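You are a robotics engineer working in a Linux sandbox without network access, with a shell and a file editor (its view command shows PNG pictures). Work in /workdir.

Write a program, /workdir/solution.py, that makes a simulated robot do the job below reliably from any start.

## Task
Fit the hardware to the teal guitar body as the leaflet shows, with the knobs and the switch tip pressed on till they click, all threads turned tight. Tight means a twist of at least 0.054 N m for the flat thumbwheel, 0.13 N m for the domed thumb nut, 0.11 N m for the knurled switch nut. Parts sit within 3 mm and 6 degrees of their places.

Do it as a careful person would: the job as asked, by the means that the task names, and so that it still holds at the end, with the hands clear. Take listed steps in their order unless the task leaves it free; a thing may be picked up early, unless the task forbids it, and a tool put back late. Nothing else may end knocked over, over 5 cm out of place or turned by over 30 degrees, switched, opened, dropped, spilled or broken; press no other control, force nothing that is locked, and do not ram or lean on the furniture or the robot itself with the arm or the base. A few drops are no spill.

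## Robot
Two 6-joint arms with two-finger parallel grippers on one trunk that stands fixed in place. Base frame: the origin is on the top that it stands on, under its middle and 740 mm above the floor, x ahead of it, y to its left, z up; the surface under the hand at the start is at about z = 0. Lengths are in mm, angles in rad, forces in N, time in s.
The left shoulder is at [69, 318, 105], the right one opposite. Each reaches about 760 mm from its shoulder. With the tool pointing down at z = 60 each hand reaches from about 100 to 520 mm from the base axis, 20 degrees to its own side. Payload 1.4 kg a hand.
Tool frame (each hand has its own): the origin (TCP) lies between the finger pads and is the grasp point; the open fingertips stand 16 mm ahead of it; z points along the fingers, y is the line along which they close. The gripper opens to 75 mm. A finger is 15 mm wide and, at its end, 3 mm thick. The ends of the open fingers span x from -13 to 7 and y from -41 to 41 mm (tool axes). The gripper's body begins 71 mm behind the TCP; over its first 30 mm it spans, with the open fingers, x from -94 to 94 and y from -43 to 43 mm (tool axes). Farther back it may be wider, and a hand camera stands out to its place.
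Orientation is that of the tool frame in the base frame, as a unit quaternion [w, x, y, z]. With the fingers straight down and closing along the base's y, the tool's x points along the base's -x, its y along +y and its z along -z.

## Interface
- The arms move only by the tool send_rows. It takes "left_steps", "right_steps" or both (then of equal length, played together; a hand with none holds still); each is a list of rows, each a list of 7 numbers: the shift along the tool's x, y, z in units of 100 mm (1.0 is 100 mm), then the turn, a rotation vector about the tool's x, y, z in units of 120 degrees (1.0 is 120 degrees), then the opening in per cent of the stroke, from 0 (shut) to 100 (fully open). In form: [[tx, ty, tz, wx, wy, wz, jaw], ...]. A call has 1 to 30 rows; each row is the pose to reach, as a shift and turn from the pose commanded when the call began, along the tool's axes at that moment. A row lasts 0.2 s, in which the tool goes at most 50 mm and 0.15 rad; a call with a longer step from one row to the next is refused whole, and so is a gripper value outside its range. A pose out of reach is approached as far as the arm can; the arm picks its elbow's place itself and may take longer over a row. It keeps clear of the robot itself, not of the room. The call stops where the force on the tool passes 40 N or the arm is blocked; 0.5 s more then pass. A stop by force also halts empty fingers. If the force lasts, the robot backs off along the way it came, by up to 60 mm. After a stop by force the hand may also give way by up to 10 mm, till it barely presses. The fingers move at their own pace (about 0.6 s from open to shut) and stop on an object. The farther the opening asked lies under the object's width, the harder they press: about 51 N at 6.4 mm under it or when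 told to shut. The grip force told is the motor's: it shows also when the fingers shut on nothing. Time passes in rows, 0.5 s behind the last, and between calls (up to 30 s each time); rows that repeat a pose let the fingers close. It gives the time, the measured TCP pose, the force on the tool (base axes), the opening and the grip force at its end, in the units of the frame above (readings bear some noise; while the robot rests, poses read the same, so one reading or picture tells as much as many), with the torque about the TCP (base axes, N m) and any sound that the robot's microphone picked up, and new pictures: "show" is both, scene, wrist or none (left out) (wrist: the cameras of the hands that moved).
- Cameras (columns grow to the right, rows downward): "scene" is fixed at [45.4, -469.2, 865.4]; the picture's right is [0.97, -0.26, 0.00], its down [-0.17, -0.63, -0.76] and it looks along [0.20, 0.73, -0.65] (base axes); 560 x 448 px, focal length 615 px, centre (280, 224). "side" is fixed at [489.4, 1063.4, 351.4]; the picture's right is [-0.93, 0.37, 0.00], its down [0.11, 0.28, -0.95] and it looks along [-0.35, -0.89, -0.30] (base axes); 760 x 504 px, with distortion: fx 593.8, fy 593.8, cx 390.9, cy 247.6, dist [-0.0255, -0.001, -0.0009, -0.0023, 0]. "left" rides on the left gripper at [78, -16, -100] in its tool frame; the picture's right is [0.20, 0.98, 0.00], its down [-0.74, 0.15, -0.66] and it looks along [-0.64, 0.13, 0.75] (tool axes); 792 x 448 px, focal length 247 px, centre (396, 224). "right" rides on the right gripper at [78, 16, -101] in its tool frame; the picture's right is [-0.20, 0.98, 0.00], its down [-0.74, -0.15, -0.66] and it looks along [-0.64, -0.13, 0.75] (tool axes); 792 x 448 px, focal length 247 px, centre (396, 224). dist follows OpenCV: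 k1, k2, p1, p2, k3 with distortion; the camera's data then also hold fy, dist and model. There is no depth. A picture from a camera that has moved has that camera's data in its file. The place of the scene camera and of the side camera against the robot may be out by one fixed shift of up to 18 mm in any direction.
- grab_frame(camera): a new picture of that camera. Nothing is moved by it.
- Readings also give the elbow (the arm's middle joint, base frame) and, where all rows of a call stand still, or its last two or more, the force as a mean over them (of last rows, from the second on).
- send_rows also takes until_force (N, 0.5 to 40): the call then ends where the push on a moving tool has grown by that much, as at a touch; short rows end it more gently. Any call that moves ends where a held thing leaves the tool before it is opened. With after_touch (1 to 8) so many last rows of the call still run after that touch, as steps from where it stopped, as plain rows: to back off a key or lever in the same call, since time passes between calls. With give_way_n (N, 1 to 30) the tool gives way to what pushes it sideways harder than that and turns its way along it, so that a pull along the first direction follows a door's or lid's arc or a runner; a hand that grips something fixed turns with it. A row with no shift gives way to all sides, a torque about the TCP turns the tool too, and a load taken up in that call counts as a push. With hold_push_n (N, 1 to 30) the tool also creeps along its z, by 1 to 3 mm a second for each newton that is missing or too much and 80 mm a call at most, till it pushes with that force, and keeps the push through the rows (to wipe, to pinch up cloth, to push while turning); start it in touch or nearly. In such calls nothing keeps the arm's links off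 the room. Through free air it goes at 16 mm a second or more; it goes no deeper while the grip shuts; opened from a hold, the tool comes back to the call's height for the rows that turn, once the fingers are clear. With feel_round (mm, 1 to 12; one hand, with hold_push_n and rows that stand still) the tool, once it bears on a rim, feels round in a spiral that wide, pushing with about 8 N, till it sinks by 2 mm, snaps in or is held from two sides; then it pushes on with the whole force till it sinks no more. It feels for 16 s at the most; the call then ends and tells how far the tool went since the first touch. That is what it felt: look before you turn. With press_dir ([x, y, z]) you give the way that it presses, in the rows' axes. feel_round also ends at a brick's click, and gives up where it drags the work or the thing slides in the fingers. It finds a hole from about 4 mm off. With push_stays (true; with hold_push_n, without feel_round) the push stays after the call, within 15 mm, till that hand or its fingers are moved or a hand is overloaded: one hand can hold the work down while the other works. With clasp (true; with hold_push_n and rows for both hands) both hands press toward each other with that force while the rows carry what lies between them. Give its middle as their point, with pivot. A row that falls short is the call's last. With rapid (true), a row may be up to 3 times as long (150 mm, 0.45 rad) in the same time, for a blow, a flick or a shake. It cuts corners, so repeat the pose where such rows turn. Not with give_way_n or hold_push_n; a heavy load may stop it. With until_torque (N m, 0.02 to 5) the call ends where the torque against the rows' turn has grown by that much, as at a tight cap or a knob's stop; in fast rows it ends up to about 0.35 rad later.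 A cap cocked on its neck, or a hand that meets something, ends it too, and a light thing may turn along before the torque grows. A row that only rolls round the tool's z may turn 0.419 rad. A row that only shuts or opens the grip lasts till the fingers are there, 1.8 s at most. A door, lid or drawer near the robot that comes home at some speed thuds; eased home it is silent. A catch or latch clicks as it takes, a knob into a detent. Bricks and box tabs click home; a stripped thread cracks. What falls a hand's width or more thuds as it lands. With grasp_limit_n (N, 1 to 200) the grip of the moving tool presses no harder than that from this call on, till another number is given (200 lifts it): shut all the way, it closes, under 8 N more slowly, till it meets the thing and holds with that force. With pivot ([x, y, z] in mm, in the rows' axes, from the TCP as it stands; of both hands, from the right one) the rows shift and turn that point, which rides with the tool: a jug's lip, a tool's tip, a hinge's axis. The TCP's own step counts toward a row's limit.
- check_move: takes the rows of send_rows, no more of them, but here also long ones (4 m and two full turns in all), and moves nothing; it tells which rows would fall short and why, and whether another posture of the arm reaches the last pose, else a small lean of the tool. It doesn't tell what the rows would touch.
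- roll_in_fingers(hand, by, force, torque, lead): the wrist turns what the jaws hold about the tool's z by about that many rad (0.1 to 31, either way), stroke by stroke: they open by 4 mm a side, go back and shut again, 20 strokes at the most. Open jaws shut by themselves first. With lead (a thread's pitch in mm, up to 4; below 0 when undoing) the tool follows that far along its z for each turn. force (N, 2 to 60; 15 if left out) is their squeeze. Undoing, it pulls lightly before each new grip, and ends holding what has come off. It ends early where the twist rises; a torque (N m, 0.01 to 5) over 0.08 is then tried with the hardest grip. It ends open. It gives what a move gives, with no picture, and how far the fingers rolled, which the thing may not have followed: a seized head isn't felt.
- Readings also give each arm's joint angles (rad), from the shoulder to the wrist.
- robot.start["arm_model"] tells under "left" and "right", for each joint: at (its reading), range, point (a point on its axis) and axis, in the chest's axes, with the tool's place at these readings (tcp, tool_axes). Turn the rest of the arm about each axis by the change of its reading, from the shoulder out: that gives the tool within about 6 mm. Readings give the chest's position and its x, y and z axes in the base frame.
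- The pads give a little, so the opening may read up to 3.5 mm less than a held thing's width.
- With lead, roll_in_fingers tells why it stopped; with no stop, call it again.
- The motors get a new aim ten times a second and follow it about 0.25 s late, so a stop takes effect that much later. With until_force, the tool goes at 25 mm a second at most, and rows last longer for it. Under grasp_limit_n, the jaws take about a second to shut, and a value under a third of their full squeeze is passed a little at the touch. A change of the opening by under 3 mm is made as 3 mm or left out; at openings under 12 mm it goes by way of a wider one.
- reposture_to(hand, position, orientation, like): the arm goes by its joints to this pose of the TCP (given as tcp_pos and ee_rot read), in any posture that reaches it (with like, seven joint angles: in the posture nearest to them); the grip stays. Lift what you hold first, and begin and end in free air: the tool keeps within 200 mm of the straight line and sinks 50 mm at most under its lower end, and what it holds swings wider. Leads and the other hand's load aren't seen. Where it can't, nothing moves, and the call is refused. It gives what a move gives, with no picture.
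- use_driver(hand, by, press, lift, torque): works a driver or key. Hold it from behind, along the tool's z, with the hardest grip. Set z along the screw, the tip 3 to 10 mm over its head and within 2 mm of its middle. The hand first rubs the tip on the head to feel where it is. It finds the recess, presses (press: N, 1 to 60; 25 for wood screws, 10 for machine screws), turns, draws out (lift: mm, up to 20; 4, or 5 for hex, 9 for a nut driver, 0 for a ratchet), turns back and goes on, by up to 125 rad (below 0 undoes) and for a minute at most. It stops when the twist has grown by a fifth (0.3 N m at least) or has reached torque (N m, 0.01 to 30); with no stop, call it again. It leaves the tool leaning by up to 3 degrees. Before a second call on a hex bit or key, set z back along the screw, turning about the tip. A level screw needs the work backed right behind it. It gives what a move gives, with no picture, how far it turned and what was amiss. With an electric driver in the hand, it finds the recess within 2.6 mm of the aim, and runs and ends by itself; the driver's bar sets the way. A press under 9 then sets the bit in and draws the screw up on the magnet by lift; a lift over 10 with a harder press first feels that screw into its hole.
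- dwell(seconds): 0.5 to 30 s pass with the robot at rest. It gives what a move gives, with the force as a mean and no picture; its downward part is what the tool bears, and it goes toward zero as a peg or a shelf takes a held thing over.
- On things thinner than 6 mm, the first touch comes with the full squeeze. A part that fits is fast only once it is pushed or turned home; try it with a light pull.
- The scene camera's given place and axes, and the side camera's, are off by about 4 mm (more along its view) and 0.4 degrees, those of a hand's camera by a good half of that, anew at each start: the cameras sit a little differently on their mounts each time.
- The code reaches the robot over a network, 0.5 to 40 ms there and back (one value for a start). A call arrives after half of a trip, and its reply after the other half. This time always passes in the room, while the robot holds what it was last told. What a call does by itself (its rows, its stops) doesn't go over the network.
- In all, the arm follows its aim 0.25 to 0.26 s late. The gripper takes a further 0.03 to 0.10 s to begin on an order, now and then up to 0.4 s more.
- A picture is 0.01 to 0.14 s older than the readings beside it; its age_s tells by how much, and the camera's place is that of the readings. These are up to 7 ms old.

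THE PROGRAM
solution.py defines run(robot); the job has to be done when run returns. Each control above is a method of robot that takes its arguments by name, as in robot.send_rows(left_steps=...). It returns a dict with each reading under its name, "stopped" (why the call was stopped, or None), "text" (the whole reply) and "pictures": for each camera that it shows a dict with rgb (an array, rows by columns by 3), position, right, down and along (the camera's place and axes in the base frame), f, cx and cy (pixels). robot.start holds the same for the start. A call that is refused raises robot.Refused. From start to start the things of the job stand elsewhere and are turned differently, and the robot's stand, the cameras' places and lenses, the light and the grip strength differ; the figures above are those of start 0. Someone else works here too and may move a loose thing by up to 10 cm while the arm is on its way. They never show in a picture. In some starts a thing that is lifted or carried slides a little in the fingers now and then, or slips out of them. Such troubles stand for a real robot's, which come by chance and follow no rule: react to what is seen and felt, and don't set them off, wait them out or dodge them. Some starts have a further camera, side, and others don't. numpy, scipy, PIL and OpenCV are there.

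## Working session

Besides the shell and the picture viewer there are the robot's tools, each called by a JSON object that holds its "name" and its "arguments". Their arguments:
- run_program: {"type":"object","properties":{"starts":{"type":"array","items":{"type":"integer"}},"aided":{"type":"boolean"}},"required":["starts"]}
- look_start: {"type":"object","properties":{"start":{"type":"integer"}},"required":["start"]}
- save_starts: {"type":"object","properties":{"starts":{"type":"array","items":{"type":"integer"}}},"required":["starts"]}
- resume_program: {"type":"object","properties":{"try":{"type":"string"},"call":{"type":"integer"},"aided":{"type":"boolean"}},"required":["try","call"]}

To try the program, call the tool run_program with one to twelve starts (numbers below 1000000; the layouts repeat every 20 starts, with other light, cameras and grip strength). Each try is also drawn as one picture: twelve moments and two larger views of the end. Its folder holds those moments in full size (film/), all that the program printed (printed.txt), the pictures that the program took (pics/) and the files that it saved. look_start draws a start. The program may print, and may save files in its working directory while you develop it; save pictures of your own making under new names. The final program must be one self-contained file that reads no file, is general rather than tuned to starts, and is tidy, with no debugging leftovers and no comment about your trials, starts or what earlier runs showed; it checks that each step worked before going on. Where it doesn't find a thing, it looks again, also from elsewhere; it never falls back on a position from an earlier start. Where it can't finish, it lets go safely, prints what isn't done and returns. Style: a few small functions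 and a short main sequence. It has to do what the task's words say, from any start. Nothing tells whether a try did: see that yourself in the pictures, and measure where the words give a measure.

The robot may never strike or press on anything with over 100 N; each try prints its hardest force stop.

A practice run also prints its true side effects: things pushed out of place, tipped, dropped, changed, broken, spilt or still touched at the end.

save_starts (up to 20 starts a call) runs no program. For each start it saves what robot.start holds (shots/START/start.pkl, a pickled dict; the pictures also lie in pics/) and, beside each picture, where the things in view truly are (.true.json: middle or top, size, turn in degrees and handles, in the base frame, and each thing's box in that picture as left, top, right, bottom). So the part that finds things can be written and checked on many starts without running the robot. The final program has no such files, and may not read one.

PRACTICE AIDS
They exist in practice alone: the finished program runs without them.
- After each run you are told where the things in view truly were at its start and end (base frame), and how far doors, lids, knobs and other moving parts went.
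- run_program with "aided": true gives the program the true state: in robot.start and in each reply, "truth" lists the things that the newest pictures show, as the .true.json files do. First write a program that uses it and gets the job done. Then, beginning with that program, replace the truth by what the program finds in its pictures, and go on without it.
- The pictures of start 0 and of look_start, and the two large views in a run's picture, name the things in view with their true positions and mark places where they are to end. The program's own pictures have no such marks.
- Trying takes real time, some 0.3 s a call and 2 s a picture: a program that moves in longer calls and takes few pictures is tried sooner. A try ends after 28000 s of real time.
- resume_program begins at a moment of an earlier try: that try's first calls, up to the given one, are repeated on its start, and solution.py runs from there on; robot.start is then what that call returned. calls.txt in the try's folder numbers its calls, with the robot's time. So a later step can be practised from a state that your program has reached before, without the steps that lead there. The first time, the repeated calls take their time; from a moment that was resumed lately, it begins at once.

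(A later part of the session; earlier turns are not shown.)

```bash
cd /workdir; cat src/10_geometry.py src/20_shapes.py src/30_vision.py
```

```text
"""Fit the hardware to the teal guitar body, in the order of the leaflet.

Everything is measured with the hand cameras, by fitting the outlines of known
shapes to the edges in a picture. Lengths are in mm and angles in degrees.
"""
import functools
import itertools
from dataclasses import dataclass, field

import cv2
import numpy as np
from scipy import fft

inv, norm, rad = np.linalg.inv, np.linalg.norm, np.radians


class Trouble(Exception):
    """A step did not work out."""


# ------------------------------------------------------------------ poses

def twist(x):
    """The pose for a shift and a rotation vector (rad)."""
    pose = np.eye(4)
    pose[:3, :3], pose[:3, 3] = cv2.Rodrigues(np.array(x[3:], float))[0], x[:3]
    return pose


def untwist(pose):
    return np.r_[pose[:3, 3], cv2.Rodrigues(np.ascontiguousarray(pose[:3, :3]))[0].ravel()]


def shift(x=0.0, y=0.0, z=0.0):
    return twist([x, y, z, 0, 0, 0])


def turn(degrees, axis=(0, 0, 1)):
    return twist([0, 0, 0, *rad(degrees) * np.array(axis, float)])


def apply(pose, points):
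    return np.asarray(points) @ pose[:3, :3].T + pose[:3, 3]


def bearing(vector):
    return np.degrees(np.arctan2(vector[1], vector[0]))


def tilt(pose):
    """The angle between a pose's z axis and the vertical."""
    return np.degrees(np.arccos(min(1.0, abs(pose[2, 2]))))


def spread(x, y, z, lean, yaw):
    """Standard deviations of a pose."""
    return np.r_[x, y, z, rad([lean, lean, yaw])]


# ------------------------------------------------------------------ shapes
# A shape is a list of convex point sets: solids, and flat marks such as holes.
# A part stands on its origin, with its long side along x.

def disc(radius, z, x=0.0, y=0.0):
    angle = rad(np.arange(0, 360, 12))
    return np.c_[x + radius * np.cos(angle), y + radius * np.sin(angle), np.full(30, z)]


def plate(length, width, z, corner=0.0, x=0.0, y=0.0):
    angle = rad(np.arange(7.5, 360, 15))
    rim = np.c_[np.cos(angle), np.sin(angle)]
    rim = np.sign(rim) * [length / 2 - corner, width / 2 - corner] + corner * rim / rim.max()
    return np.c_[rim + [x, y], np.full(24, z)]


def lathe(profile, x=0.0, y=0.0):
    return np.vstack([disc(radius, z, x, y) for radius, z in profile])


def bar(length, width, foot, top, corner=0.0, bevel=0.0, x=0.0, y=0.0):
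    return np.vstack([plate(length - 2 * cut, width - 2 * cut, z, max(corner - cut, 0), x, y)
                      for cut, z in ((0, foot), (0, top - bevel), (bevel, top))])


def peg(radius, foot, top, x, y):
    return lathe([(radius, foot), (radius, top - 1), (radius - 0.8, top)], x, y)


# A hand's frame lies between the fingertips, with z up the fingers and x away from the camera.
TCP = shift(z=15) @ turn(180, (0, 1, 0))
FINGER_CUTS = [(-6.1, 5.6, -0.1, 3.1, 1.0), (-5.9, 24.7, 0.4, 5.8, 22.9), (-6.2, 76.7, 4.3, 28.8, 79.0)]


def fingers(gap):
    """The lower and upper halves of both fingers."""
    cuts = [np.array([[front, gap / 2 + inner, z], [front, gap / 2 + outer, z], [back, gap / 2 + inner, z]])
            for front, back, inner, outer, z in FINGER_CUTS]
    return [np.vstack(cuts[k:k + 2]) * [1, side, 1] for side in (1, -1) for k in (0, 1)]


# The body's origin is on its top, in the middle of the cavity next to the bridge.
BODY_HEIGHT = 44.0
BRIDGE_CAVITY, NECK_CAVITY, JACK_CAVITY, SWITCH = (0, 0), (0, -76), (-78, -32), (72, -90)
POSTS, STUDS = [(-37, 46), (37, 46)], [(-41, 88), (41, 88)]
NECK_POTS, TAIL_POTS = [(-110, 26), (-80, 58)], [(-116, 84), (-82, 122)]
CAVITIES = [plate(71.4, 39.4, 0, 0, *BRIDGE_CAVITY), plate(71.4, 39.4, 0, 0, *NECK_CAVITY),
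            plate(19.4, 41.4, 0, 0, *JACK_CAVITY), plate(44, 42, 0, 0, 0, -134.1)]
PEGS = ([peg(1.9, 1.9, 22.7, *at) for at in POSTS] + [lathe([(5.1, 0), (5.1, 1.9)], *at) for at in POSTS]
        + [peg(2.8, 0, 21.6, *at) for at in STUDS] + [peg(2.9, 2, 11.8, *at) for at in NECK_POTS + TAIL_POTS]
        + [peg(5.7, 0, 11, *SWITCH), peg(1.8, 11, 26.4, *SWITCH)])


@dataclass(eq=False)
class Kind:
    """A kind of part."""
    name: str
    size: tuple             # length, width and height
    shape: list             # the outlines that a camera can rely on
    face: list              # its level outlines as seen from above, all at about one height
    light: tuple = (-9, 9)  # range of its brightness against the table's, as a logarithm
    warmth: tuple = (-9, 9)  # the same for its ratio of red to blue

    round = property(lambda self: self.size[0] == self.size[1])


def poles(z):
    return [disc(2.6, z, x, y) for x in range(-25, 26, 10) for y in (-9, 9)]


def holes(radius, z, apart):
    return [disc(radius, z, x) for x in (-apart / 2, apart / 2)]


def knob(name, **colour):
    return Kind(name, (23.6, 23.6, 16), [lathe([(11.8, 0), (11.8, 13), (11.4, 15)]), disc(7.1, 16)],
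                [disc(11.6, 15), disc(7.1, 15)], **colour)


BOBBINS = [bar(68, 18.6, 2.5, 25.3, 8.7, 0.5, 0, y) for y in (-9.2, 9.2)]
JACK = Kind('jack plate', (55, 28, 18), [bar(55.4, 28, 12.6, 14.6, 12.4, 0.7), disc(2.9, 18)],
            [plate(55, 28, 14.5, 12.4), disc(2.9, 14.5)])
GOLD_PICKUP = Kind('gold pickup', (70, 38, 26), [bar(70, 37.8, 0, 25, 2.6, 1.5), *poles(25.3)],
                   [plate(69, 37, 25, 2), *poles(25)])
BLACK_PICKUP = Kind('black pickup', (70, 38, 26), [bar(69.6, 37.6, 0, 2.5, 1.5), *BOBBINS, *poles(25.7)],
                    [plate(68, 37, 25.4, 8.7), *poles(25.4)])
WASHER = Kind('washer', (34, 34, 4), [lathe([(17.1, 0), (17.1, 4)]), disc(6.2, 4)], [disc(17, 4), disc(6.2, 4)])
WHEEL = Kind('thumbwheel', (21, 21, 6), [lathe([(10.6, 0), (10.6, 5.2), (10, 5.8)]), disc(2.1, 5.8)],
             [disc(10.5, 5.6), disc(2.1, 5.6)])
RING = Kind('ring', (90, 48, 8), [bar(90, 47.8, 0, 7.6, 1.3), plate(71.5, 39.3, 7.6)],
            [plate(90, 48, 7.6, 1.3), plate(71.5, 39.3, 7.6)])
NUT = Kind('switch nut', (19.5, 19.5, 6), [lathe([(9.7, 0), (9.7, 5.8)])], [disc(9.7, 3), disc(5.6, 3)])
TAILPIECE = Kind('tailpiece', (102, 18, 14), [bar(102, 18, 11.5, 14, 7, 2.4), *holes(3.3, 14, 82)],
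                 [plate(101, 17, 13.5, 7), *holes(3.3, 13.5, 82)])
BRIDGE = Kind('bridge', (90, 14, 13), [bar(90, 13.8, 0, 10, 6, 1), *holes(2.3, 10, 74)],
              [plate(90, 14, 10, 6), *holes(2.3, 10, 74)])
TIP = Kind('switch tip', (10.4, 10.4, 16), [lathe([(5.2, 0), (5.2, 13.2), (3.5, 16)])], [disc(5.2, 13)])
DOME = Kind('domed nut', (18, 18, 13), [lathe([(8.8, 8), (8, 9.7), (6, 11.5), (3, 12.7), (0.5, 13)])], [disc(8.8, 9)])
ORANGE_KNOB, BLACK_KNOB = knob('orange knob'), knob('black knob')
KINDS = [JACK, GOLD_PICKUP, BLACK_PICKUP, WASHER, WHEEL, RING, NUT, TAILPIECE, BRIDGE, TIP, DOME, ORANGE_KNOB, BLACK_KNOB]


# ------------------------------------------------------------------ fitting shapes to pictures

def teal(colour):
    return (colour[..., 1] - colour[..., 0]) / (colour[..., 1] + colour[..., 0] + 20)


def sample(image, pixels):
    grid = np.asarray(pixels, np.float32).reshape(-1, np.shape(pixels)[-2], 2)
    values = cv2.remap(image, grid, None, cv2.INTER_LINEAR, borderMode=cv2.BORDER_REPLICATE)
    return values.reshape(np.shape(pixels)[:-1] + image.shape[2:])


@dataclass
class Fit:
    pose: np.ndarray        # in the camera's frame
    weight: np.ndarray      # what the edges tell about a twist of that pose
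    edges: int              # points of the outline that lie on an edge
    support: float          # their share of the visible outline


class View:
    """A picture of a hand camera, with the pose of the camera."""

    def __init__(self, picture, arm):
        self.image = cv2.GaussianBlur(picture['rgb'].astype(np.float32), (0, 0), 0.6)
        self.focal, self.centre = picture['f'], np.array([picture['cx'], picture['cy']]) - 0.5
        self.joints, self.gap, self.camera = arm.joints, arm.gap, arm.hand @ arm.mount
        self.hidden = np.zeros(self.image.shape[:2], np.uint8)
        self.hidden[300:, 170:620] = 1
        self.hide(fingers(self.gap), inv(arm.mount))

    def project(self, pose, points):
        points = apply(pose, points)
        return points[..., :2] / np.maximum(points[..., 2:], 5) * self.focal + self.centre

    def hull(self, pose, points):
        return cv2.convexHull(np.round(self.project(pose, points)).astype(np.int32))

    def hide(self, shape, pose):
        for solid in shape:
            cv2.fillConvexPoly(self.hidden, self.hull(pose, solid), 1)
            cv2.polylines(self.hidden, [self.hull(pose, solid)], True, 1, 5)

    def shows(self, pixels):
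        inside = ((pixels > 3) & (pixels < np.array(self.hidden.shape[::-1]) - 4)).all(-1)
        column, row = np.moveaxis(np.where(inside[..., None], pixels + 0.5, 0).astype(int), -1, 0)
        return inside & (self.hidden[row, column] == 0)

    def outline(self, shape, pose, screens=()):
        """Visible points on a shape's outlines, and their outward normals in the picture."""
        heights = np.full(self.hidden.shape, -1e3, np.float32)
        for solid in sorted([*shape, *screens], key=lambda points: points[:, 2].max()):
            if np.ptp(solid[:, 2]) > 0 and apply(pose, solid)[:, 2].min() > 10:
                cv2.fillConvexPoly(heights, self.hull(pose, solid), solid[:, 2].max())
        found = [np.zeros((0, 6))]
        for solid in shape:
            if apply(pose, solid)[:, 2].min() > 10:
                pixels = self.project(pose, solid)
                start = cv2.convexHull(pixels.astype(np.float32), returnPoints=False).ravel()
                end = np.roll(start, -1)
                side = pixels[end] - pixels[start]
                length = norm(side, axis=1) + 1e-9
                along = np.arange(1, min(length.sum(), 3000), 2.0)
                k = np.searchsorted(np.cumsum(length), along)
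                share = 1 - (np.cumsum(length)[k] - along) / length[k]
                points = solid[start[k]] + share[:, None] * (solid[end[k]] - solid[start[k]])
                normals = side[k, ::-1] * [1, -1] / length[k, None]
                found.append(np.c_[points, normals, np.full(len(k), solid[:, 2].max())])
        points, normals, top = np.split(np.vstack(found), [3, 5], axis=1)
        pixels = self.project(pose, points)
        seen = np.flatnonzero(self.shows(pixels))
        outer, inner = (heights[tuple(np.round(pixels[seen] + step * normals[seen]).astype(int).T[::-1])]
                        for step in (2.5, -1.5))
        seen = seen[(outer < points[seen, 2] + 0.5) & (inner < top[seen, 0] + 0.1)]
        return points[seen], normals[seen]

    def edges(self, pixels, normals, reach, on_teal):
        """How far along each normal the likeliest edge lies, and how strong it is."""
        steps = np.arange(-reach - 3, reach + 3.1, 0.5)
        line, across = pixels[:, None] + steps[:, None] * normals[:, None], normals[:, None, ::-1] * [1, -1]
        colours = sum(sample(self.image, line + side * across) for side in (-1, 0, 1)) / 3
        slope = norm(colours[:, 6:-4] - colours[:, 4:-6], axis=2)
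        inner, outer, steps = colours[:, 1:-9], colours[:, 9:-1], steps[5:-5]
        strength = slope / np.sqrt(20 + (inner + outer).mean(2) / 2)
        if on_teal:
            strength *= np.clip((teal(outer) - teal(inner)) / 0.15, 0, 1) * np.clip(teal(outer) / 0.1 + 0.5, 0, 1)
            strength *= np.clip((0.12 - teal(inner)) / 0.1, 0, 1)
        peaks = (slope[:, 1:-1] >= slope[:, 2:]) & (slope[:, 1:-1] > slope[:, :-2])
        strength = strength[:, 1:-1] * peaks * np.exp(-(steps[1:-1] / reach) ** 2)
        row, best = np.arange(len(pixels)), strength.argmax(1)
        left, middle, right = (slope[row, best + k] for k in range(3))
        return steps[best + 1] + 0.25 * (left - right) / np.minimum(left - 2 * middle + right, -1e-6), strength[row, best]

    def fit(self, shape, guess, doubt, reaches=(4, 3, 2, 2), screens=(), on_teal=False, start=None):
        """Move a shape from a guessed pose, no further than doubt suggests, onto the picture's edges."""
        pose = guess if start is None else start
        for reach in reaches:
            points, normals = self.outline(shape, pose, screens)
            if len(points) < 6:
                return Fit(pose, np.zeros((6, 6)), 0, 0.0)
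            pixels = self.project(pose, points)
            offset, strength = self.edges(pixels, normals, reach, on_teal)
            goal, trust = (pixels * normals).sum(1) + offset, np.clip(strength / 0.6 - 0.5, 0, 1)
            for _ in range(3):
                seen = apply(pose, points)
                error = goal - (self.project(pose, points) * normals).sum(1)
                pull = np.c_[normals, -(normals * seen[:, :2]).sum(1) / seen[:, 2]] * self.focal / seen[:, 2:]
                pull = pull @ pose[:3, :3]
                slopes = np.c_[pull, np.cross(points, pull)]
                weights = trust / (1 + (4 * error / reach) ** 2) / (reach / 2) ** 2
                weight = slopes.T @ (slopes * weights[:, None])
                away = untwist(inv(guess) @ pose) / doubt ** 2
                pose = pose @ twist(np.linalg.solve(weight + np.diag(doubt ** -2), slopes.T @ (weights * error) - away))
        hits = trust * (abs(error) < 0.9)
        return Fit(pose, weight, int(hits.sum()), hits.mean())

    def from_above(self, image, xs, ys, z):
        """An image of this view, redrawn on a level grid at height z; and where that is seen."""
        grid = np.stack(np.broadcast_arrays(xs[:, None], ys[None], z), -1)
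        pixels = self.project(inv(self.camera), grid)
        return sample(image, pixels), self.shows(pixels)
```

```bash
cd /workdir; cat src/40_arm.py src/50_body.py src/60_parts.py
```

```text
# ------------------------------------------------------------------ arms

JOINTS = [0, 1, 3, 4, 5, 6]
STROKE = 75.0
ROW_UNITS = np.r_[[100] * 3, rad([120] * 3)]
TRAVEL_HEIGHT = 110.0
LINK_MASSES = np.array([0, 1.5, 1.0, 0.5, 0.4, 0.8])
# Joint offsets, sag per N m, the hand's seat and the arm's foot, as far as they are likely to be off.
LIKELY_ERRORS = np.r_[rad([2] * 6), rad([0.3] * 6), spread(0.5, 0.5, 0.5, 0.3, 0.3), spread(0.5, 0.5, 0.5, 0.1, 0.1)]


def squared(pose):
    """The pose with exactly square axes."""
    left, _, right = np.linalg.svd(pose[:3, :3])
    return np.block([[left @ right, pose[:3, 3:]], [pose[3]]])


class Arm:
    """One arm. Its poses are true ones: the errors of its readings are allowed for."""

    def __init__(self, robot, side):
        self.robot, self.side, self.reply = robot, side, robot.start
        model, chest = robot.start['arm_model'][side], np.array(robot.start['chest position'])
        self.zero, self.limits, self.pivots, self.axes = (np.array(model[key], float)[JOINTS]
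                                                          for key in ('at', 'range', 'point', 'axis'))
        self.pivots += chest
        self.flange = shift(*model['tcp'] + chest)
        self.flange[:3, :3] = np.transpose(model['tool_axes'])
        self.flange = squared(self.flange) @ inv(TCP)
        picture = robot.start['pictures'][side]
        camera = shift(*picture['position'])
        camera[:3, :3] = np.c_[picture['right'], picture['down'], picture['along']]
        self.mount = inv(self.chain(self.joints)[0]) @ squared(camera)
        self.errors, self.drift = np.zeros(len(LIKELY_ERRORS)), np.eye(4)
        self.aim, self.home, self.opening = self.chain(self.joints)[0], self.joints, STROKE
        self.partner = None

    joints = property(lambda self: np.array(self.reply[self.side + '_joint angles'])[JOINTS])
    gap = property(lambda self: self.reply[self.side + '_finger_gap'])
    force = property(lambda self: np.array(self.reply[self.side + '_contact_force']))
    hand = property(lambda self: self.drift @ self.hand_at(self.joints))
    foot = property(lambda self: self.pivots[0, :2])

    def chain(self, joints):
        """The hand's pose, the joints' axes and points on them, as the robot reckons them."""
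        pose, axes, pivots = np.eye(4), [], []
        for angle, axis, pivot in zip(joints - self.zero, self.axes, self.pivots):
            axes.append(pose[:3, :3] @ axis)
            pivots.append(apply(pose, pivot))
            step = twist([0, 0, 0, *axis * angle])
            step[:3, 3] = pivot - step[:3, :3] @ pivot
            pose = pose @ step
        return pose @ self.flange, np.array(axes), np.array(pivots)

    def hand_at(self, joints):
        offsets, sag, seat, foot = self.errors.reshape(4, 6)
        pose, axes, pivots = self.chain(joints)
        centres = (pivots + np.vstack([pivots[1:], apply(pose, [-10, 0, 75])])) / 2
        levers = np.triu(np.ones((6, 6))) * LINK_MASSES
        moments = levers @ centres - levers.sum(1)[:, None] * pivots
        torques = (axes * np.cross(moments, [0, 0, -9.81e-3])).sum(1)
        pose = self.chain(joints + offsets + sag * torques)[0] @ twist(seat)
        return shift(*self.foot) @ twist(foot) @ shift(*-self.foot) @ pose

    def joints_for(self, goal, margin=0.0):
        """Joint readings that put the hand at a pose, or None if it is out of reach."""
        out = bearing(goal[:2, 3] - self.foot)
        roll = (bearing(goal[:3, 0]) - out + 180) % 360 - 180
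        joints = np.array([rad(out) * self.axes[0, 2], 0.5, 1.4, 1.2, 1.57, rad(roll) * np.sign(self.axes[5, 2])])
        for _ in range(25):
            pose, (_, axes, pivots) = self.drift @ self.hand_at(joints), self.chain(joints)
            error = np.r_[goal[:3, 3] - pose[:3, 3], 200 * untwist(goal @ inv(pose))[3:]]
            if norm(error) < 0.05:
                inside = (joints > self.limits[:, 0] + margin) & (joints < self.limits[:, 1] - margin)
                return joints if inside.all() and joints[2] > 0.25 else None
            slopes = np.c_[np.cross(axes, pose[:3, 3] - pivots), 200 * axes].T
            step = np.linalg.solve(slopes.T @ slopes + 10 * np.eye(6), slopes.T @ error)
            joints = joints + step / max(1, abs(step).max() / 0.4)
        return None

    def leaning(self, goal, degrees):
        """The pose leant outward, about its own origin, by so many degrees."""
        out = rad(bearing(goal[:2, 3] - self.foot))
        return shift(*goal[:3, 3]) @ turn(degrees, (np.sin(out), -np.cos(out), 0)) @ shift(*-goal[:3, 3]) @ goal

    def play(self, poses, **options):
        """Command poses, given as the robot reckons them, one to a row."""
        for first in range(0, len(poses), 30):
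            batch = poses[first:first + 30]
            rows = [[*untwist(inv(self.aim @ TCP) @ pose @ TCP) / ROW_UNITS, self.opening / STROKE * 100]
                    for pose in batch]
            self.reply = self.robot.send_rows(**{self.side + '_steps': np.array(rows).tolist()}, **options)
            self.aim = batch[-1]
            if self.reply['stopped'] or 'out of reach' in self.reply['text']:
                self.aim = self.chain(self.joints)[0]
                return False
        return True

    def line(self, start, end, step):
        move = untwist(inv(start) @ end)
        count = int(max(norm(move[:3]) / step, norm(move[3:]) / 0.14)) + 1
        return [start @ twist(move * k / count) for k in range(1, count + 1)]

    def move(self, *goals, step=40, **options):
        """Go through poses in straight lines."""
        poses = [self.aim]
        for goal in goals:
            joints = self.joints_for(goal)
            if joints is None:
                raise Trouble('a pose is out of reach')
            poses += self.line(poses[-1], self.chain(joints)[0], step)
        return self.play(poses[1:], **options)

    def swing(self, joints, **options):
        """Go by the joints, without dipping on the way."""
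        start, poses = self.joints, [self.aim]
        low, high = self.chain(start)[0], self.chain(joints)[0]
        route = []
        for share in np.linspace(0, 1, 121)[1:]:
            between = start + share * (joints - start)
            pose = self.chain(between)[0]
            dip = low[2, 3] + share * (high[2, 3] - low[2, 3]) - pose[2, 3]
            between[1] -= max(dip, 0) / max(norm(pose[:2, 3] - self.foot), 150)
            route.append(self.chain(between)[0])
        for pose, following in zip(route, route[1:]):
            if len(self.line(poses[-1], following, 45)) > 1:
                poses += self.line(poses[-1], pose, 47)
        self.drift = np.eye(4)
        return self.play(poses[1:] + self.line(poses[-1], high, 47), **options)

    def travel(self, joints):
        """Swing through free air, with the other arm out of the way."""
        if abs(self.partner.joints - self.partner.home).max() > 0.1:
            self.partner.swing(self.partner.home)
        return self.swing(joints)

    def aloft(self, goal):
        """Joints that hold the hand at or over a pose, leaning as much as that takes."""
        for lean in range(0, 50, 4):
            joints = self.joints_for(self.leaning(goal, lean), 0.04)
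            if joints is not None:
                return joints
        raise Trouble('a pose is out of reach')

    def look(self):
        return View(self.robot.grab_frame(camera=self.side)['pictures'][self.side], self)


# ------------------------------------------------------------------ the body, and calibration by it

def spot_body(view):
    """A rough pose of the body, from its bare cavities in the teal top; and how well they match."""
    xs, ys = np.arange(0, 760, 2.0), np.arange(-560, 560, 2.0)
    colour, seen = view.from_above(view.image, xs, ys, BODY_HEIGHT)
    top = (np.clip(teal(colour) / 0.1, -1, 1) * seen).astype(np.float32)
    best = (-1, None)
    for yaw in range(-42, 43, 6):
        holes = np.zeros((181, 181), np.uint8)
        for cavity in CAVITIES:
            cv2.fillConvexPoly(holes, np.round(apply(turn(yaw), cavity)[:, 1::-1] / 2 + 90).astype(np.int32), 1)
        rim = cv2.dilate(holes, np.ones((13, 13))) - holes
        match = cv2.filter2D(top, -1, np.float32(rim / rim.sum() - holes / holes.sum()) / 2)
        i, j = np.unravel_index(match.argmax(), match.shape)
        best = max(best, (match[i, j], shift(xs[i], ys[j], BODY_HEIGHT) @ turn(yaw)), key=lambda pair: pair[0])
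    return best


def fit_bare_body(view, rough):
    guess, doubt = inv(view.camera) @ rough, spread(15, 15, 15, 5, 5)
    first = view.fit(CAVITIES, guess, doubt, (12, 9, 7, 5, 4), PEGS, on_teal=True)
    return view.fit(CAVITIES + PEGS, guess, doubt, (4, 3, 3, 2, 2), on_teal=True, start=first.pose)


def seat_camera(arm, views):
    """Find where the camera sits on the hand, from the fingers in its pictures."""
    mounts = []
    for view in views:
        masked, view.hidden = view.hidden, np.zeros_like(view.hidden)
        view.hidden[270:] = 1
        fit = view.fit(fingers(view.gap), inv(arm.mount), spread(3, 3, 3, 0.01, 0.01), (8, 6, 4, 3, 2, 2))
        mounts.append(inv(fit.pose)[:3, 3])
        view.hidden = masked
    arm.mount[:3, 3] = np.median(mounts, axis=0)


def calibrate(arms, sights, body):
    """Find the arms' errors and the body's pose, from (arm, view, fit) of the body."""
    def unpack(values):
        for arm, errors in zip(arms, values[4:].reshape(len(arms), -1)):
            arm.errors = errors * LIKELY_ERRORS
        return shift(values[0], values[1], BODY_HEIGHT + values[2]) @ turn(values[3])

    def misfits(values):
        placed = unpack(values)
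        return np.array([scale @ untwist(inv(fit.pose) @ inv(arm.hand_at(view.joints) @ arm.mount) @ placed)
                         for (arm, view, fit), scale in zip(sights, scales)])

    play = np.diag(spread(0.7, 0.7, 0.7, 0.2, 0.2) ** 2)
    scales = [inv(np.linalg.cholesky(play + inv(fit.weight + 1e-6 * np.eye(6)))) for _, _, fit in sights]
    values = np.r_[body[:2, 3], 0, bearing(body[:3, 0]), np.zeros(len(arms) * len(LIKELY_ERRORS))]
    prior = np.r_[0, 0, 1, 0, np.ones(len(values) - 4)]
    for tolerance in (1000, 30, 8, 4):
        misfit = misfits(values)
        slopes = np.array([(misfits(values + step) - misfit).ravel() * 100 for step in np.eye(len(values)) / 100])
        weights = np.repeat(1 / (1 + (norm(misfit, axis=1) / tolerance) ** 2), 6)
        values -= np.linalg.solve(slopes * weights @ slopes.T + np.diag(prior), slopes * weights @ misfit.ravel() + prior * values)
    return unpack(values)


def look_from(arm, radius, out, roll, height=TRAVEL_HEIGHT + 10):
    """A view from a place given by its distance and direction from the arm's foot."""
    arm.travel(arm.aloft(shift(*arm.foot, height) @ turn(out) @ shift(radius) @ turn(roll)))
    return arm.look()


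def sight_body(view):
    match, rough = spot_body(view)
    fit = fit_bare_body(view, rough)
    return fit if match > 0.3 and fit.support > 0.55 and fit.edges > 150 else None


def find_body(arms):
    """Look for the body with one hand after the other, and return its rough pose."""
    for out, arm in itertools.product((-40, -10, -65), arms):
        view = look_from(arm, 270, out * np.sign(arm.foot[1]), 0)
        fit = sight_body(view)
        if fit:
            return view.camera @ fit.pose
    raise Trouble('the teal body was not found')


def study_body(arms, body):
    """Look at the body from several sides with each hand, and calibrate the arms by it."""
    sights = []
    for arm in arms:
        middle, views = apply(body, [-10, -10, 0])[:2] - arm.foot, []
        for roll, back in ((-95, 30), (-50, 40), (0, 130), (0, 20), (50, 40), (95, 30)):
            place = middle - apply(turn(bearing(middle) + roll), [back, 0, 0])[:2]
            views.append(look_from(arm, min(norm(place), 460), bearing(place), roll))
        seat_camera(arm, views)
        fits = [(arm, view, sight_body(view)) for view in views]
        sights += [sight for sight in fits if sight[2]]
    return calibrate(arms, sights, body)


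# ------------------------------------------------------------------ finding loose parts

CELL = 1.25


def tones(colour):
    """Brightness, warmth (red to blue) and greenness of colours, as logarithms."""
    mix = np.float32([[0.3, 0.5, 0.2], [1, 0, -1], [-0.5, 1, -0.5]])
    return np.log(colour + np.float32(12)) @ mix.T


def grain(image, faint):
    """The direction of the edges in an image, as complex numbers of twice its angle and a size up to 1."""
    down, across = (cv2.Sobel(image, cv2.CV_32F, *order, scale=1 / 8).reshape(*image.shape[:2], -1)
                    for order in ((0, 1), (1, 0)))
    return ((across + 1j * down) ** 2).sum(2) / ((across ** 2 + down ** 2).sum(2) + faint ** 2)


@functools.lru_cache(None)
def stencil(kind, yaw):
    """The grain of a part's face."""
    half = int(np.hypot(*kind.size[:2]) / 2 / CELL) + 4
    image = np.zeros((4 * (2 * half + 1),) * 2, np.float32)
    for k, outline in enumerate(kind.face):
        corners = (apply(turn(yaw), outline)[:, 1::-1] / CELL + half) * 4 + 1.5
        cv2.fillConvexPoly(image, np.round(corners * 16).astype(np.int32), 0 if k else 1, shift=4)
    lines = grain(cv2.resize(cv2.GaussianBlur(image, (0, 0), 1.5), None, fx=0.25, fy=0.25, interpolation=cv2.INTER_AREA), 0.3)
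    return lines / abs(lines).sum()


def likely_places(view, kind, centre, reach, count):
    """Poses on the table at which a kind's face matches the view best."""
    xs, ys = (np.arange(-reach, reach, CELL) + middle for middle in centre)
    colour, seen = view.from_above(view.image, xs, ys, kind.face[0][0, 2])
    lines = grain(tones(colour) * np.float32([1, 1.5, 1.5]), 0.025) * cv2.erode(seen.astype(np.uint8), np.ones((3, 3)))
    yaws = [0] if kind.round else range(0, 180, 4)
    size = [cv2.getOptimalDFTSize(n) for n in lines.shape]
    spectrum, matches = fft.fft2(lines.astype(np.complex64), size), []
    for yaw in yaws:
        half = len(stencil(kind, yaw)) // 2
        match = fft.ifft2(spectrum * fft.fft2(stencil(kind, yaw).astype(np.complex64), size).conj()).real
        matches.append(np.roll(match, (half, half), (0, 1))[:len(xs), :len(ys)])
    best, which = np.max(matches, axis=0), np.argmax(matches, axis=0)
    peaks = np.argwhere((best == cv2.dilate(best, np.ones((9, 9)))) & (best > 0.2))
    peaks = sorted(peaks, key=lambda peak: -best[tuple(peak)])[:count]
    return [(best[i, j], shift(xs[i], ys[j]) @ turn(yaws[which[i, j]])) for i, j in peaks]
```

```bash
cd /workdir/dev; cat build.py dbg.py e_survey.py rep.py det2.py det4.py t5.py
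```

```text
import glob,sys,os
root=os.path.dirname(os.path.dirname(os.path.abspath(__file__)))
src=''.join(open(f).read() for f in sorted(glob.glob(root+'/src/[0-9]*.py')))
open(root+'/dev/sol.py','w').write(src)
extra=''.join('\n\n'+open(f).read() for f in sys.argv[1:])
open(root+'/solution.py','w').write(src+extra)
# ---- debug harness
import pickle, time, traceback
np.set_printoptions(precision=2, suppress=True, linewidth=200)
_log = open('log.txt', 'w', buffering=1)
_n = [0]
def log(*a): print(*a, file=_log)
_view_init = View.__init__
def _vi(self, picture, arm):
    _view_init(self, picture, arm); _n[0] += 1; self.n = _n[0]
    cv2.imwrite(f'v{self.n:03d}.png', picture['rgb'][:, :, ::-1])
    pickle.dump(dict(side=arm.side, joints=arm.joints, gap=arm.gap, hand=arm.hand, mount=arm.mount.copy(), truth=arm.reply.get('truth'), call=_calls[0]), open(f'v{self.n:03d}.pkl', 'wb'))
    log(f'  [view {self.n}]')
View.__init__ = _vi
_calls = [0]
class Spy:
    def __init__(s, robot): s._r = robot; s.start = robot.start; s.Refused = robot.Refused
    def __getattr__(s, name):
        f = getattr(s._r, name)
        def call(**k):
            r = f(**k); _calls[0] += 1
            if name not in ('grab_frame', 'check_move'):
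                side = k.get('hand') or ('left' if 'left_steps' in k else 'right' if 'right_steps' in k else 'left')
                opts = {a: b for a, b in k.items() if not a.endswith('_steps')}
                known = ('time_s', 'left_', 'right_', 'chest', 'left joints', 'right joints', 'truth')
                extra = ' | '.join(l for l in r['text'].split('\n') if l and not l.startswith(known))
                log(f"  #{_calls[0]} t={r['time_s']} {name} {side[0]} n={len(k.get(side + '_steps', []))} {opts or ''} tcp={r[side + '_tcp_pos']} F={r[side + '_contact_force']} M={r[side + '_wrist_torque']} gap={r[side + '_finger_gap']} g={r[side + '_grasp_force']} {extra}")
            return r
        return call
def show(T): return untwist(T) * [1, 1, 1, 57.296, 57.296, 57.296]
def run(robot):
    robot = Spy(robot)
    pickle.dump({k: v for k, v in robot.start.items() if k != 'pictures'} | {'pictures': {s: robot.start['pictures'][s] for s in ('left', 'right')}}, open('start.pkl', 'wb'))
    arms = [Arm(robot, s) for s in ('left', 'right')]
    arms[0].partner, arms[1].partner = arms[::-1]
    body = find_body(arms); log('rough', show(body))
    body = study_body(arms[::-1], body); print('body', show(body))
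    for a in arms: log(a.side, (a.errors / LIKELY_ERRORS).reshape(4, 6))
    pickle.dump((body, [(a.errors, a.mount) for a in arms], _n[0]), open('cal.pkl', 'wb'))
    a = arms[0]
    for r, out, roll in [(240, -65, 0), (330, -35, 0), (220, -20, 0), (380, -5, 0), (230, 15, 0), (380, 20, 0), (240, 50, 0), (200, 60, 90), (230, 25, 90), (210, -10, 90), (210, -50, 90)]:
        look_from(a, r, out, roll)
from sol import *
from sheet import sheet
import pickle,glob,time,sys,re
np.set_printoptions(precision=2,suppress=True,linewidth=200)
def show(T): return untwist(T)*[1,1,1,57.296,57.296,57.296]
class Rob: pass
class Run:
    def __init__(s,name):
        s.dir=glob.glob(f'../runs/{name}*')[0];r=Rob();r.start=pickle.load(open(s.dir+'/start.pkl','rb'));s.arms={h:Arm(r,h) for h in('left','right')}
        try:
            s.body,cal,s.ncal=pickle.load(open(s.dir+'/cal.pkl','rb'))
            for a,(e,m) in zip(s.arms.values(),cal):a.errors,a.mount=e,m
        except FileNotFoundError: pass
        s.n=len(glob.glob(s.dir+'/v*.png'))
    def view(s,k,asrun=False):
        d=pickle.load(open(f'{s.dir}/v{k:03d}.pkl','rb'));a=s.arms[d['side']];j=np.zeros(7);j[JOINTS]=d['joints']
        a.reply={a.side+'_joint angles':j,a.side+'_finger_gap':d['gap']};a.drift=np.eye(4)
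        if asrun:a.drift=d['hand']@inv(a.hand)
        rgb=cv2.imread(f'{s.dir}/v{k:03d}.png')[:,:,::-1];v=View(dict(rgb=rgb,f=247.4,cx=396,cy=224),a);v.rgb=rgb;v.arm=a;v.d=d;return v
def canvas(v,s=1,gamma=1):return cv2.resize(np.ascontiguousarray((255*(v.rgb[:,:,::-1]/255.)**gamma).astype(np.uint8)),None,fx=s,fy=s,interpolation=cv2.INTER_CUBIC)
def dots(im,v,shape,T,s=1,col=(0,0,255),screens=()):
    P,n=v.outline(shape,T,screens)
    for u in (v.project(T,P)+.5)*s-.5: cv2.circle(im,tuple(np.round(u*16).astype(int)),8 if s<3 else 14,col,-1,cv2.LINE_AA,4)
import json
NAMES={'open black pickup':'black pickup','cream pickup ring':'ring','covered gold pickup':'gold pickup','saddle bridge':'bridge','tailpiece':'tailpiece','jack plate':'jack plate','cream switch washer':'washer','flat thumbwheel':'thumbwheel','domed thumb nut':'domed nut','black knob':'black knob','orange knob':'orange knob'}
def truth(start):
    out={}
    for f in glob.glob(f'../shots/{start%20}/pics/*.true.json'):
        for t in json.load(open(f))['things']:
            if t['name'] in NAMES: out[(t['name'],*t['centre'])]=(NAMES[t['name']],shift(*t['centre'][:2])@turn(t['yaw']+(90 if t['size'][1]>t['size'][0]+5 else 0)),t['size'][2])
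    return list(out.values())
SURV=[f'012_start{s}' for s in(21,22,24,25,27,28,29,30)]+['011_start3','011_start6']
def startof(R):return int(R.dir.split('start')[-1])
from rep import *
from multiprocessing import Pool
cv2.setNumThreads(1)
D=pickle.load(open('det1.pkl','rb'));KN={k.name:k for k in KINDS}
def feats(v,kind,P):
    f=v.fit(kind.shape,inv(v.camera)@P,spread(2,2,.7,.2,2),(3,2,2));T=f.pose
    pts,n=v.outline(kind.shape,T)
    if len(pts)<10:return None
    uv=v.project(T,pts);g=np.max([((sample(v.g.real,uv+s*n)+1j*sample(v.g.imag,uv+s*n))*(n[:,0]-1j*n[:,1])**2).real for s in(-.5,.5)],axis=0)
    allp=np.vstack(kind.shape+[plate(*kind.size[:2],0,kind.size[1]/2 if kind.round else 3)])
    l,w,h=kind.size;z=kind.face[0][0,2]
    rim=plate(l+8,w+8,0,(w+8)/2 if kind.round else 5);rim=np.vstack([rim,(rim+np.roll(rim,1,0))/2]);away=(apply(T,rim)-T[:3,3])@T[:3,3]>0
    rim[:,2]=np.where(rim[:,:2]@inv(T)[:2,3]<0,z,0)
    ru=v.project(T,rim);ok=v.shows(ru)
    ins=kind.face[0]*[1-3.6/np.ptp(kind.face[0][:,0]),1-3.6/np.ptp(kind.face[0][:,1]),1];ins=np.vstack([ins,(ins+np.roll(ins,1,0))/2]);iu=v.project(T,ins);io=v.shows(iu)
    if ok.sum()<5 or io.sum()<5:return None
    o=sample(v.t,ru[ok]);i=sample(v.t,iu[io]);om=np.median(o,0)
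    return dict(P=v.camera@T,agree=g.mean(),sup=f.support,vis=io.mean(),d=np.median(i,0)-om,rim=om-v.table,wood=((abs(o-v.table)<[.8,.3,.09]).all(1)).mean(),dist=norm(v.camera[:2,3]-P[:2,3]),cen=sample(v.t,v.project(T,[[0,0,z]]))[0]-om)
def job(name):
    R=Run(name);out=[];V={}
    for k,kn,m,P in D[name]:
        if k not in V:
            v=V[k]=R.view(k);v.t=tones(v.image);v.g=grain(v.t*np.float32([1,1.5,1.5]),.025)
            t=v.t[:200:4,::4].reshape(-1,3);t=t[(t[:,1]>.1)&(t[:,2]<.1)];v.table=np.median(t,0)
        f=feats(V[k],KN[kn],P)
        if f:out.append(dict(f,k=k,kind=kn,m=m,run=name,table=V[k].table))
    T=truth(startof(R));A=[];B=[]
    for c in out:
        if c['m']>.55 and c['kind'] in('ring','washer','gold pickup','jack plate','bridge'):
            for kn,P,h in T:
                if kn==c['kind'] and norm(P[:2,3]-c['P'][:2,3])<35:A.append(P[:2,3]);B.append(c['P'][:2,3])
    M=cv2.estimateAffinePartial2D(np.array(A),np.array(B),ransacReprojThreshold=3)[0];print(name,M.ravel(),len(T))
    for c in out:
        d=[(norm(M@np.r_[P[:2,3],1]-c['P'][:2,3]),kn,j,P) for j,(kn,P,h) in enumerate(T)];e,kn,j,P=min(d,key=lambda x:x[0])
        c['err']=e;c['near']=kn;c['id']=j;c['true']=kn==c['kind'] and e<5 and (KN[kn].round or abs((bearing(P[:,0])-bearing(c['P'][:,0])+90)%180-90)<6)
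    return out
if __name__=='__main__':
    with Pool(2) as p:C=sum(p.map(job,SURV),[])
    pickle.dump(C,open('det2.pkl','wb'))
from rep import *
C=pickle.load(open('det2.pkl','rb'));KN={k.name:k for k in KINDS}
G=((-9,-9,.08),(9,9,9));CH=((-.4,-9,-9),(9,-.03,.03));BL=((-9,-9,-9),(-.25,.1,.04));CR=((.2,-9,-9),(9,.05,.08));OR=((-.4,.35,-9),(9,9,9))
FIN={'jack plate':CH,'gold pickup':G,'black pickup':BL,'washer':CR,'thumbwheel':G,'ring':CR,'switch nut':((-9,-9,-9),(-.6,.1,.04)),'tailpiece':CH,'bridge':G,'switch tip':CR,'domed nut':CH,'orange knob':OR,'black knob':BL}
ims=[];lab=[];Rs={}
for k in KINDS:
    lo,hi=FIN[k.name];c=[x for x in C if x['kind']==k.name and x['vis']>.7 and x['wood']>.6 and (x['d']>lo).all() and (x['d']<hi).all()]
    f=[x for x in c if not(x['near']==k.name and x['err']<9)];f.sort(key=lambda x:-x['agree'])
    if k in(NUT,TIP):
        good=[]
        for run in SURV:
            g=[x for x in f if x['run']==run];b=max(g,key=lambda x:sum(y['agree']**4 for y in g if norm(y['P'][:2,3]-x['P'][:2,3])<7));good+=[y for y in g if norm(y['P'][:2,3]-b['P'][:2,3])<7]
            print(k.name,run,b['P'][:2,3].round(),[round(float(y['agree']),2) for y in good if y['run']==run])
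        print(np.percentile([x['d'] for x in good],(2,50,98),axis=0).T.round(2).tolist(),np.percentile([x['m'] for x in good],(2,50)))
        f=[x for x in f if not any(x is y for y in good)]
    print(k.name,len(c)-len(f),'false',[(x['near'][:7] if x['err']<15 else '-',round(float(x['m']),2),round(float(x['agree']),2)) for x in f[:5]])
    for x in f[:6]:
        if x['agree']<.7:break
        R=Rs.setdefault(x['run'],Run(x['run']));v=R.view(x['k']);im=canvas(v,2);T=inv(v.camera)@x['P'];dots(im,v,k.shape,T,2);ims.append(cv2.getRectSubPix(im,(200,160),tuple(map(float,v.project(T,[0,0,8])*2))));lab.append(k.name[:9]+' %.2f %.2f'%(x['m'],x['agree']))
sheet(ims,8,'../view/a.jpg',lab)
from rep import *
C=pickle.load(open('det2.pkl','rb'))
for run in SURV[:8]:
    R=Run(run);T=truth(startof(R));c=[x for x in C if x['run']==run and x['kind']==x['near'] and x['err']<14 and x['agree']>.87 and x['vis']>.7]
    M=np.linalg.lstsq([r for x in c for p in [T[x['id']][1][:2,3]] for r in([1,0,-p[1]],[0,1,p[0]])],np.concatenate([x['P'][:2,3]-T[x['id']][1][:2,3] for x in c]),rcond=None)[0]
    o=[]
    for k in range(R.ncal+1,R.n+1):
        v=R.view(k);e=[]
        for x in c:
            if x['k']==k:
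                p=T[x['id']][1][:2,3];d=x['P'][:2,3]-p-M[:2]-M[2]*np.array([-p[1],p[0]]);u=(p-v.arm.foot)/norm(p-v.arm.foot);e.append([d@u,u[0]*d[1]-u[1]*d[0]])
        o.append(np.mean(e,0).round().astype(int).tolist() if e else None)
    print(run[4:],o);print('      ',[(a.errors/LIKELY_ERRORS)[[1,2,3,4,7,8,9,10]].round(1).tolist() for a in R.arms.values()])
```

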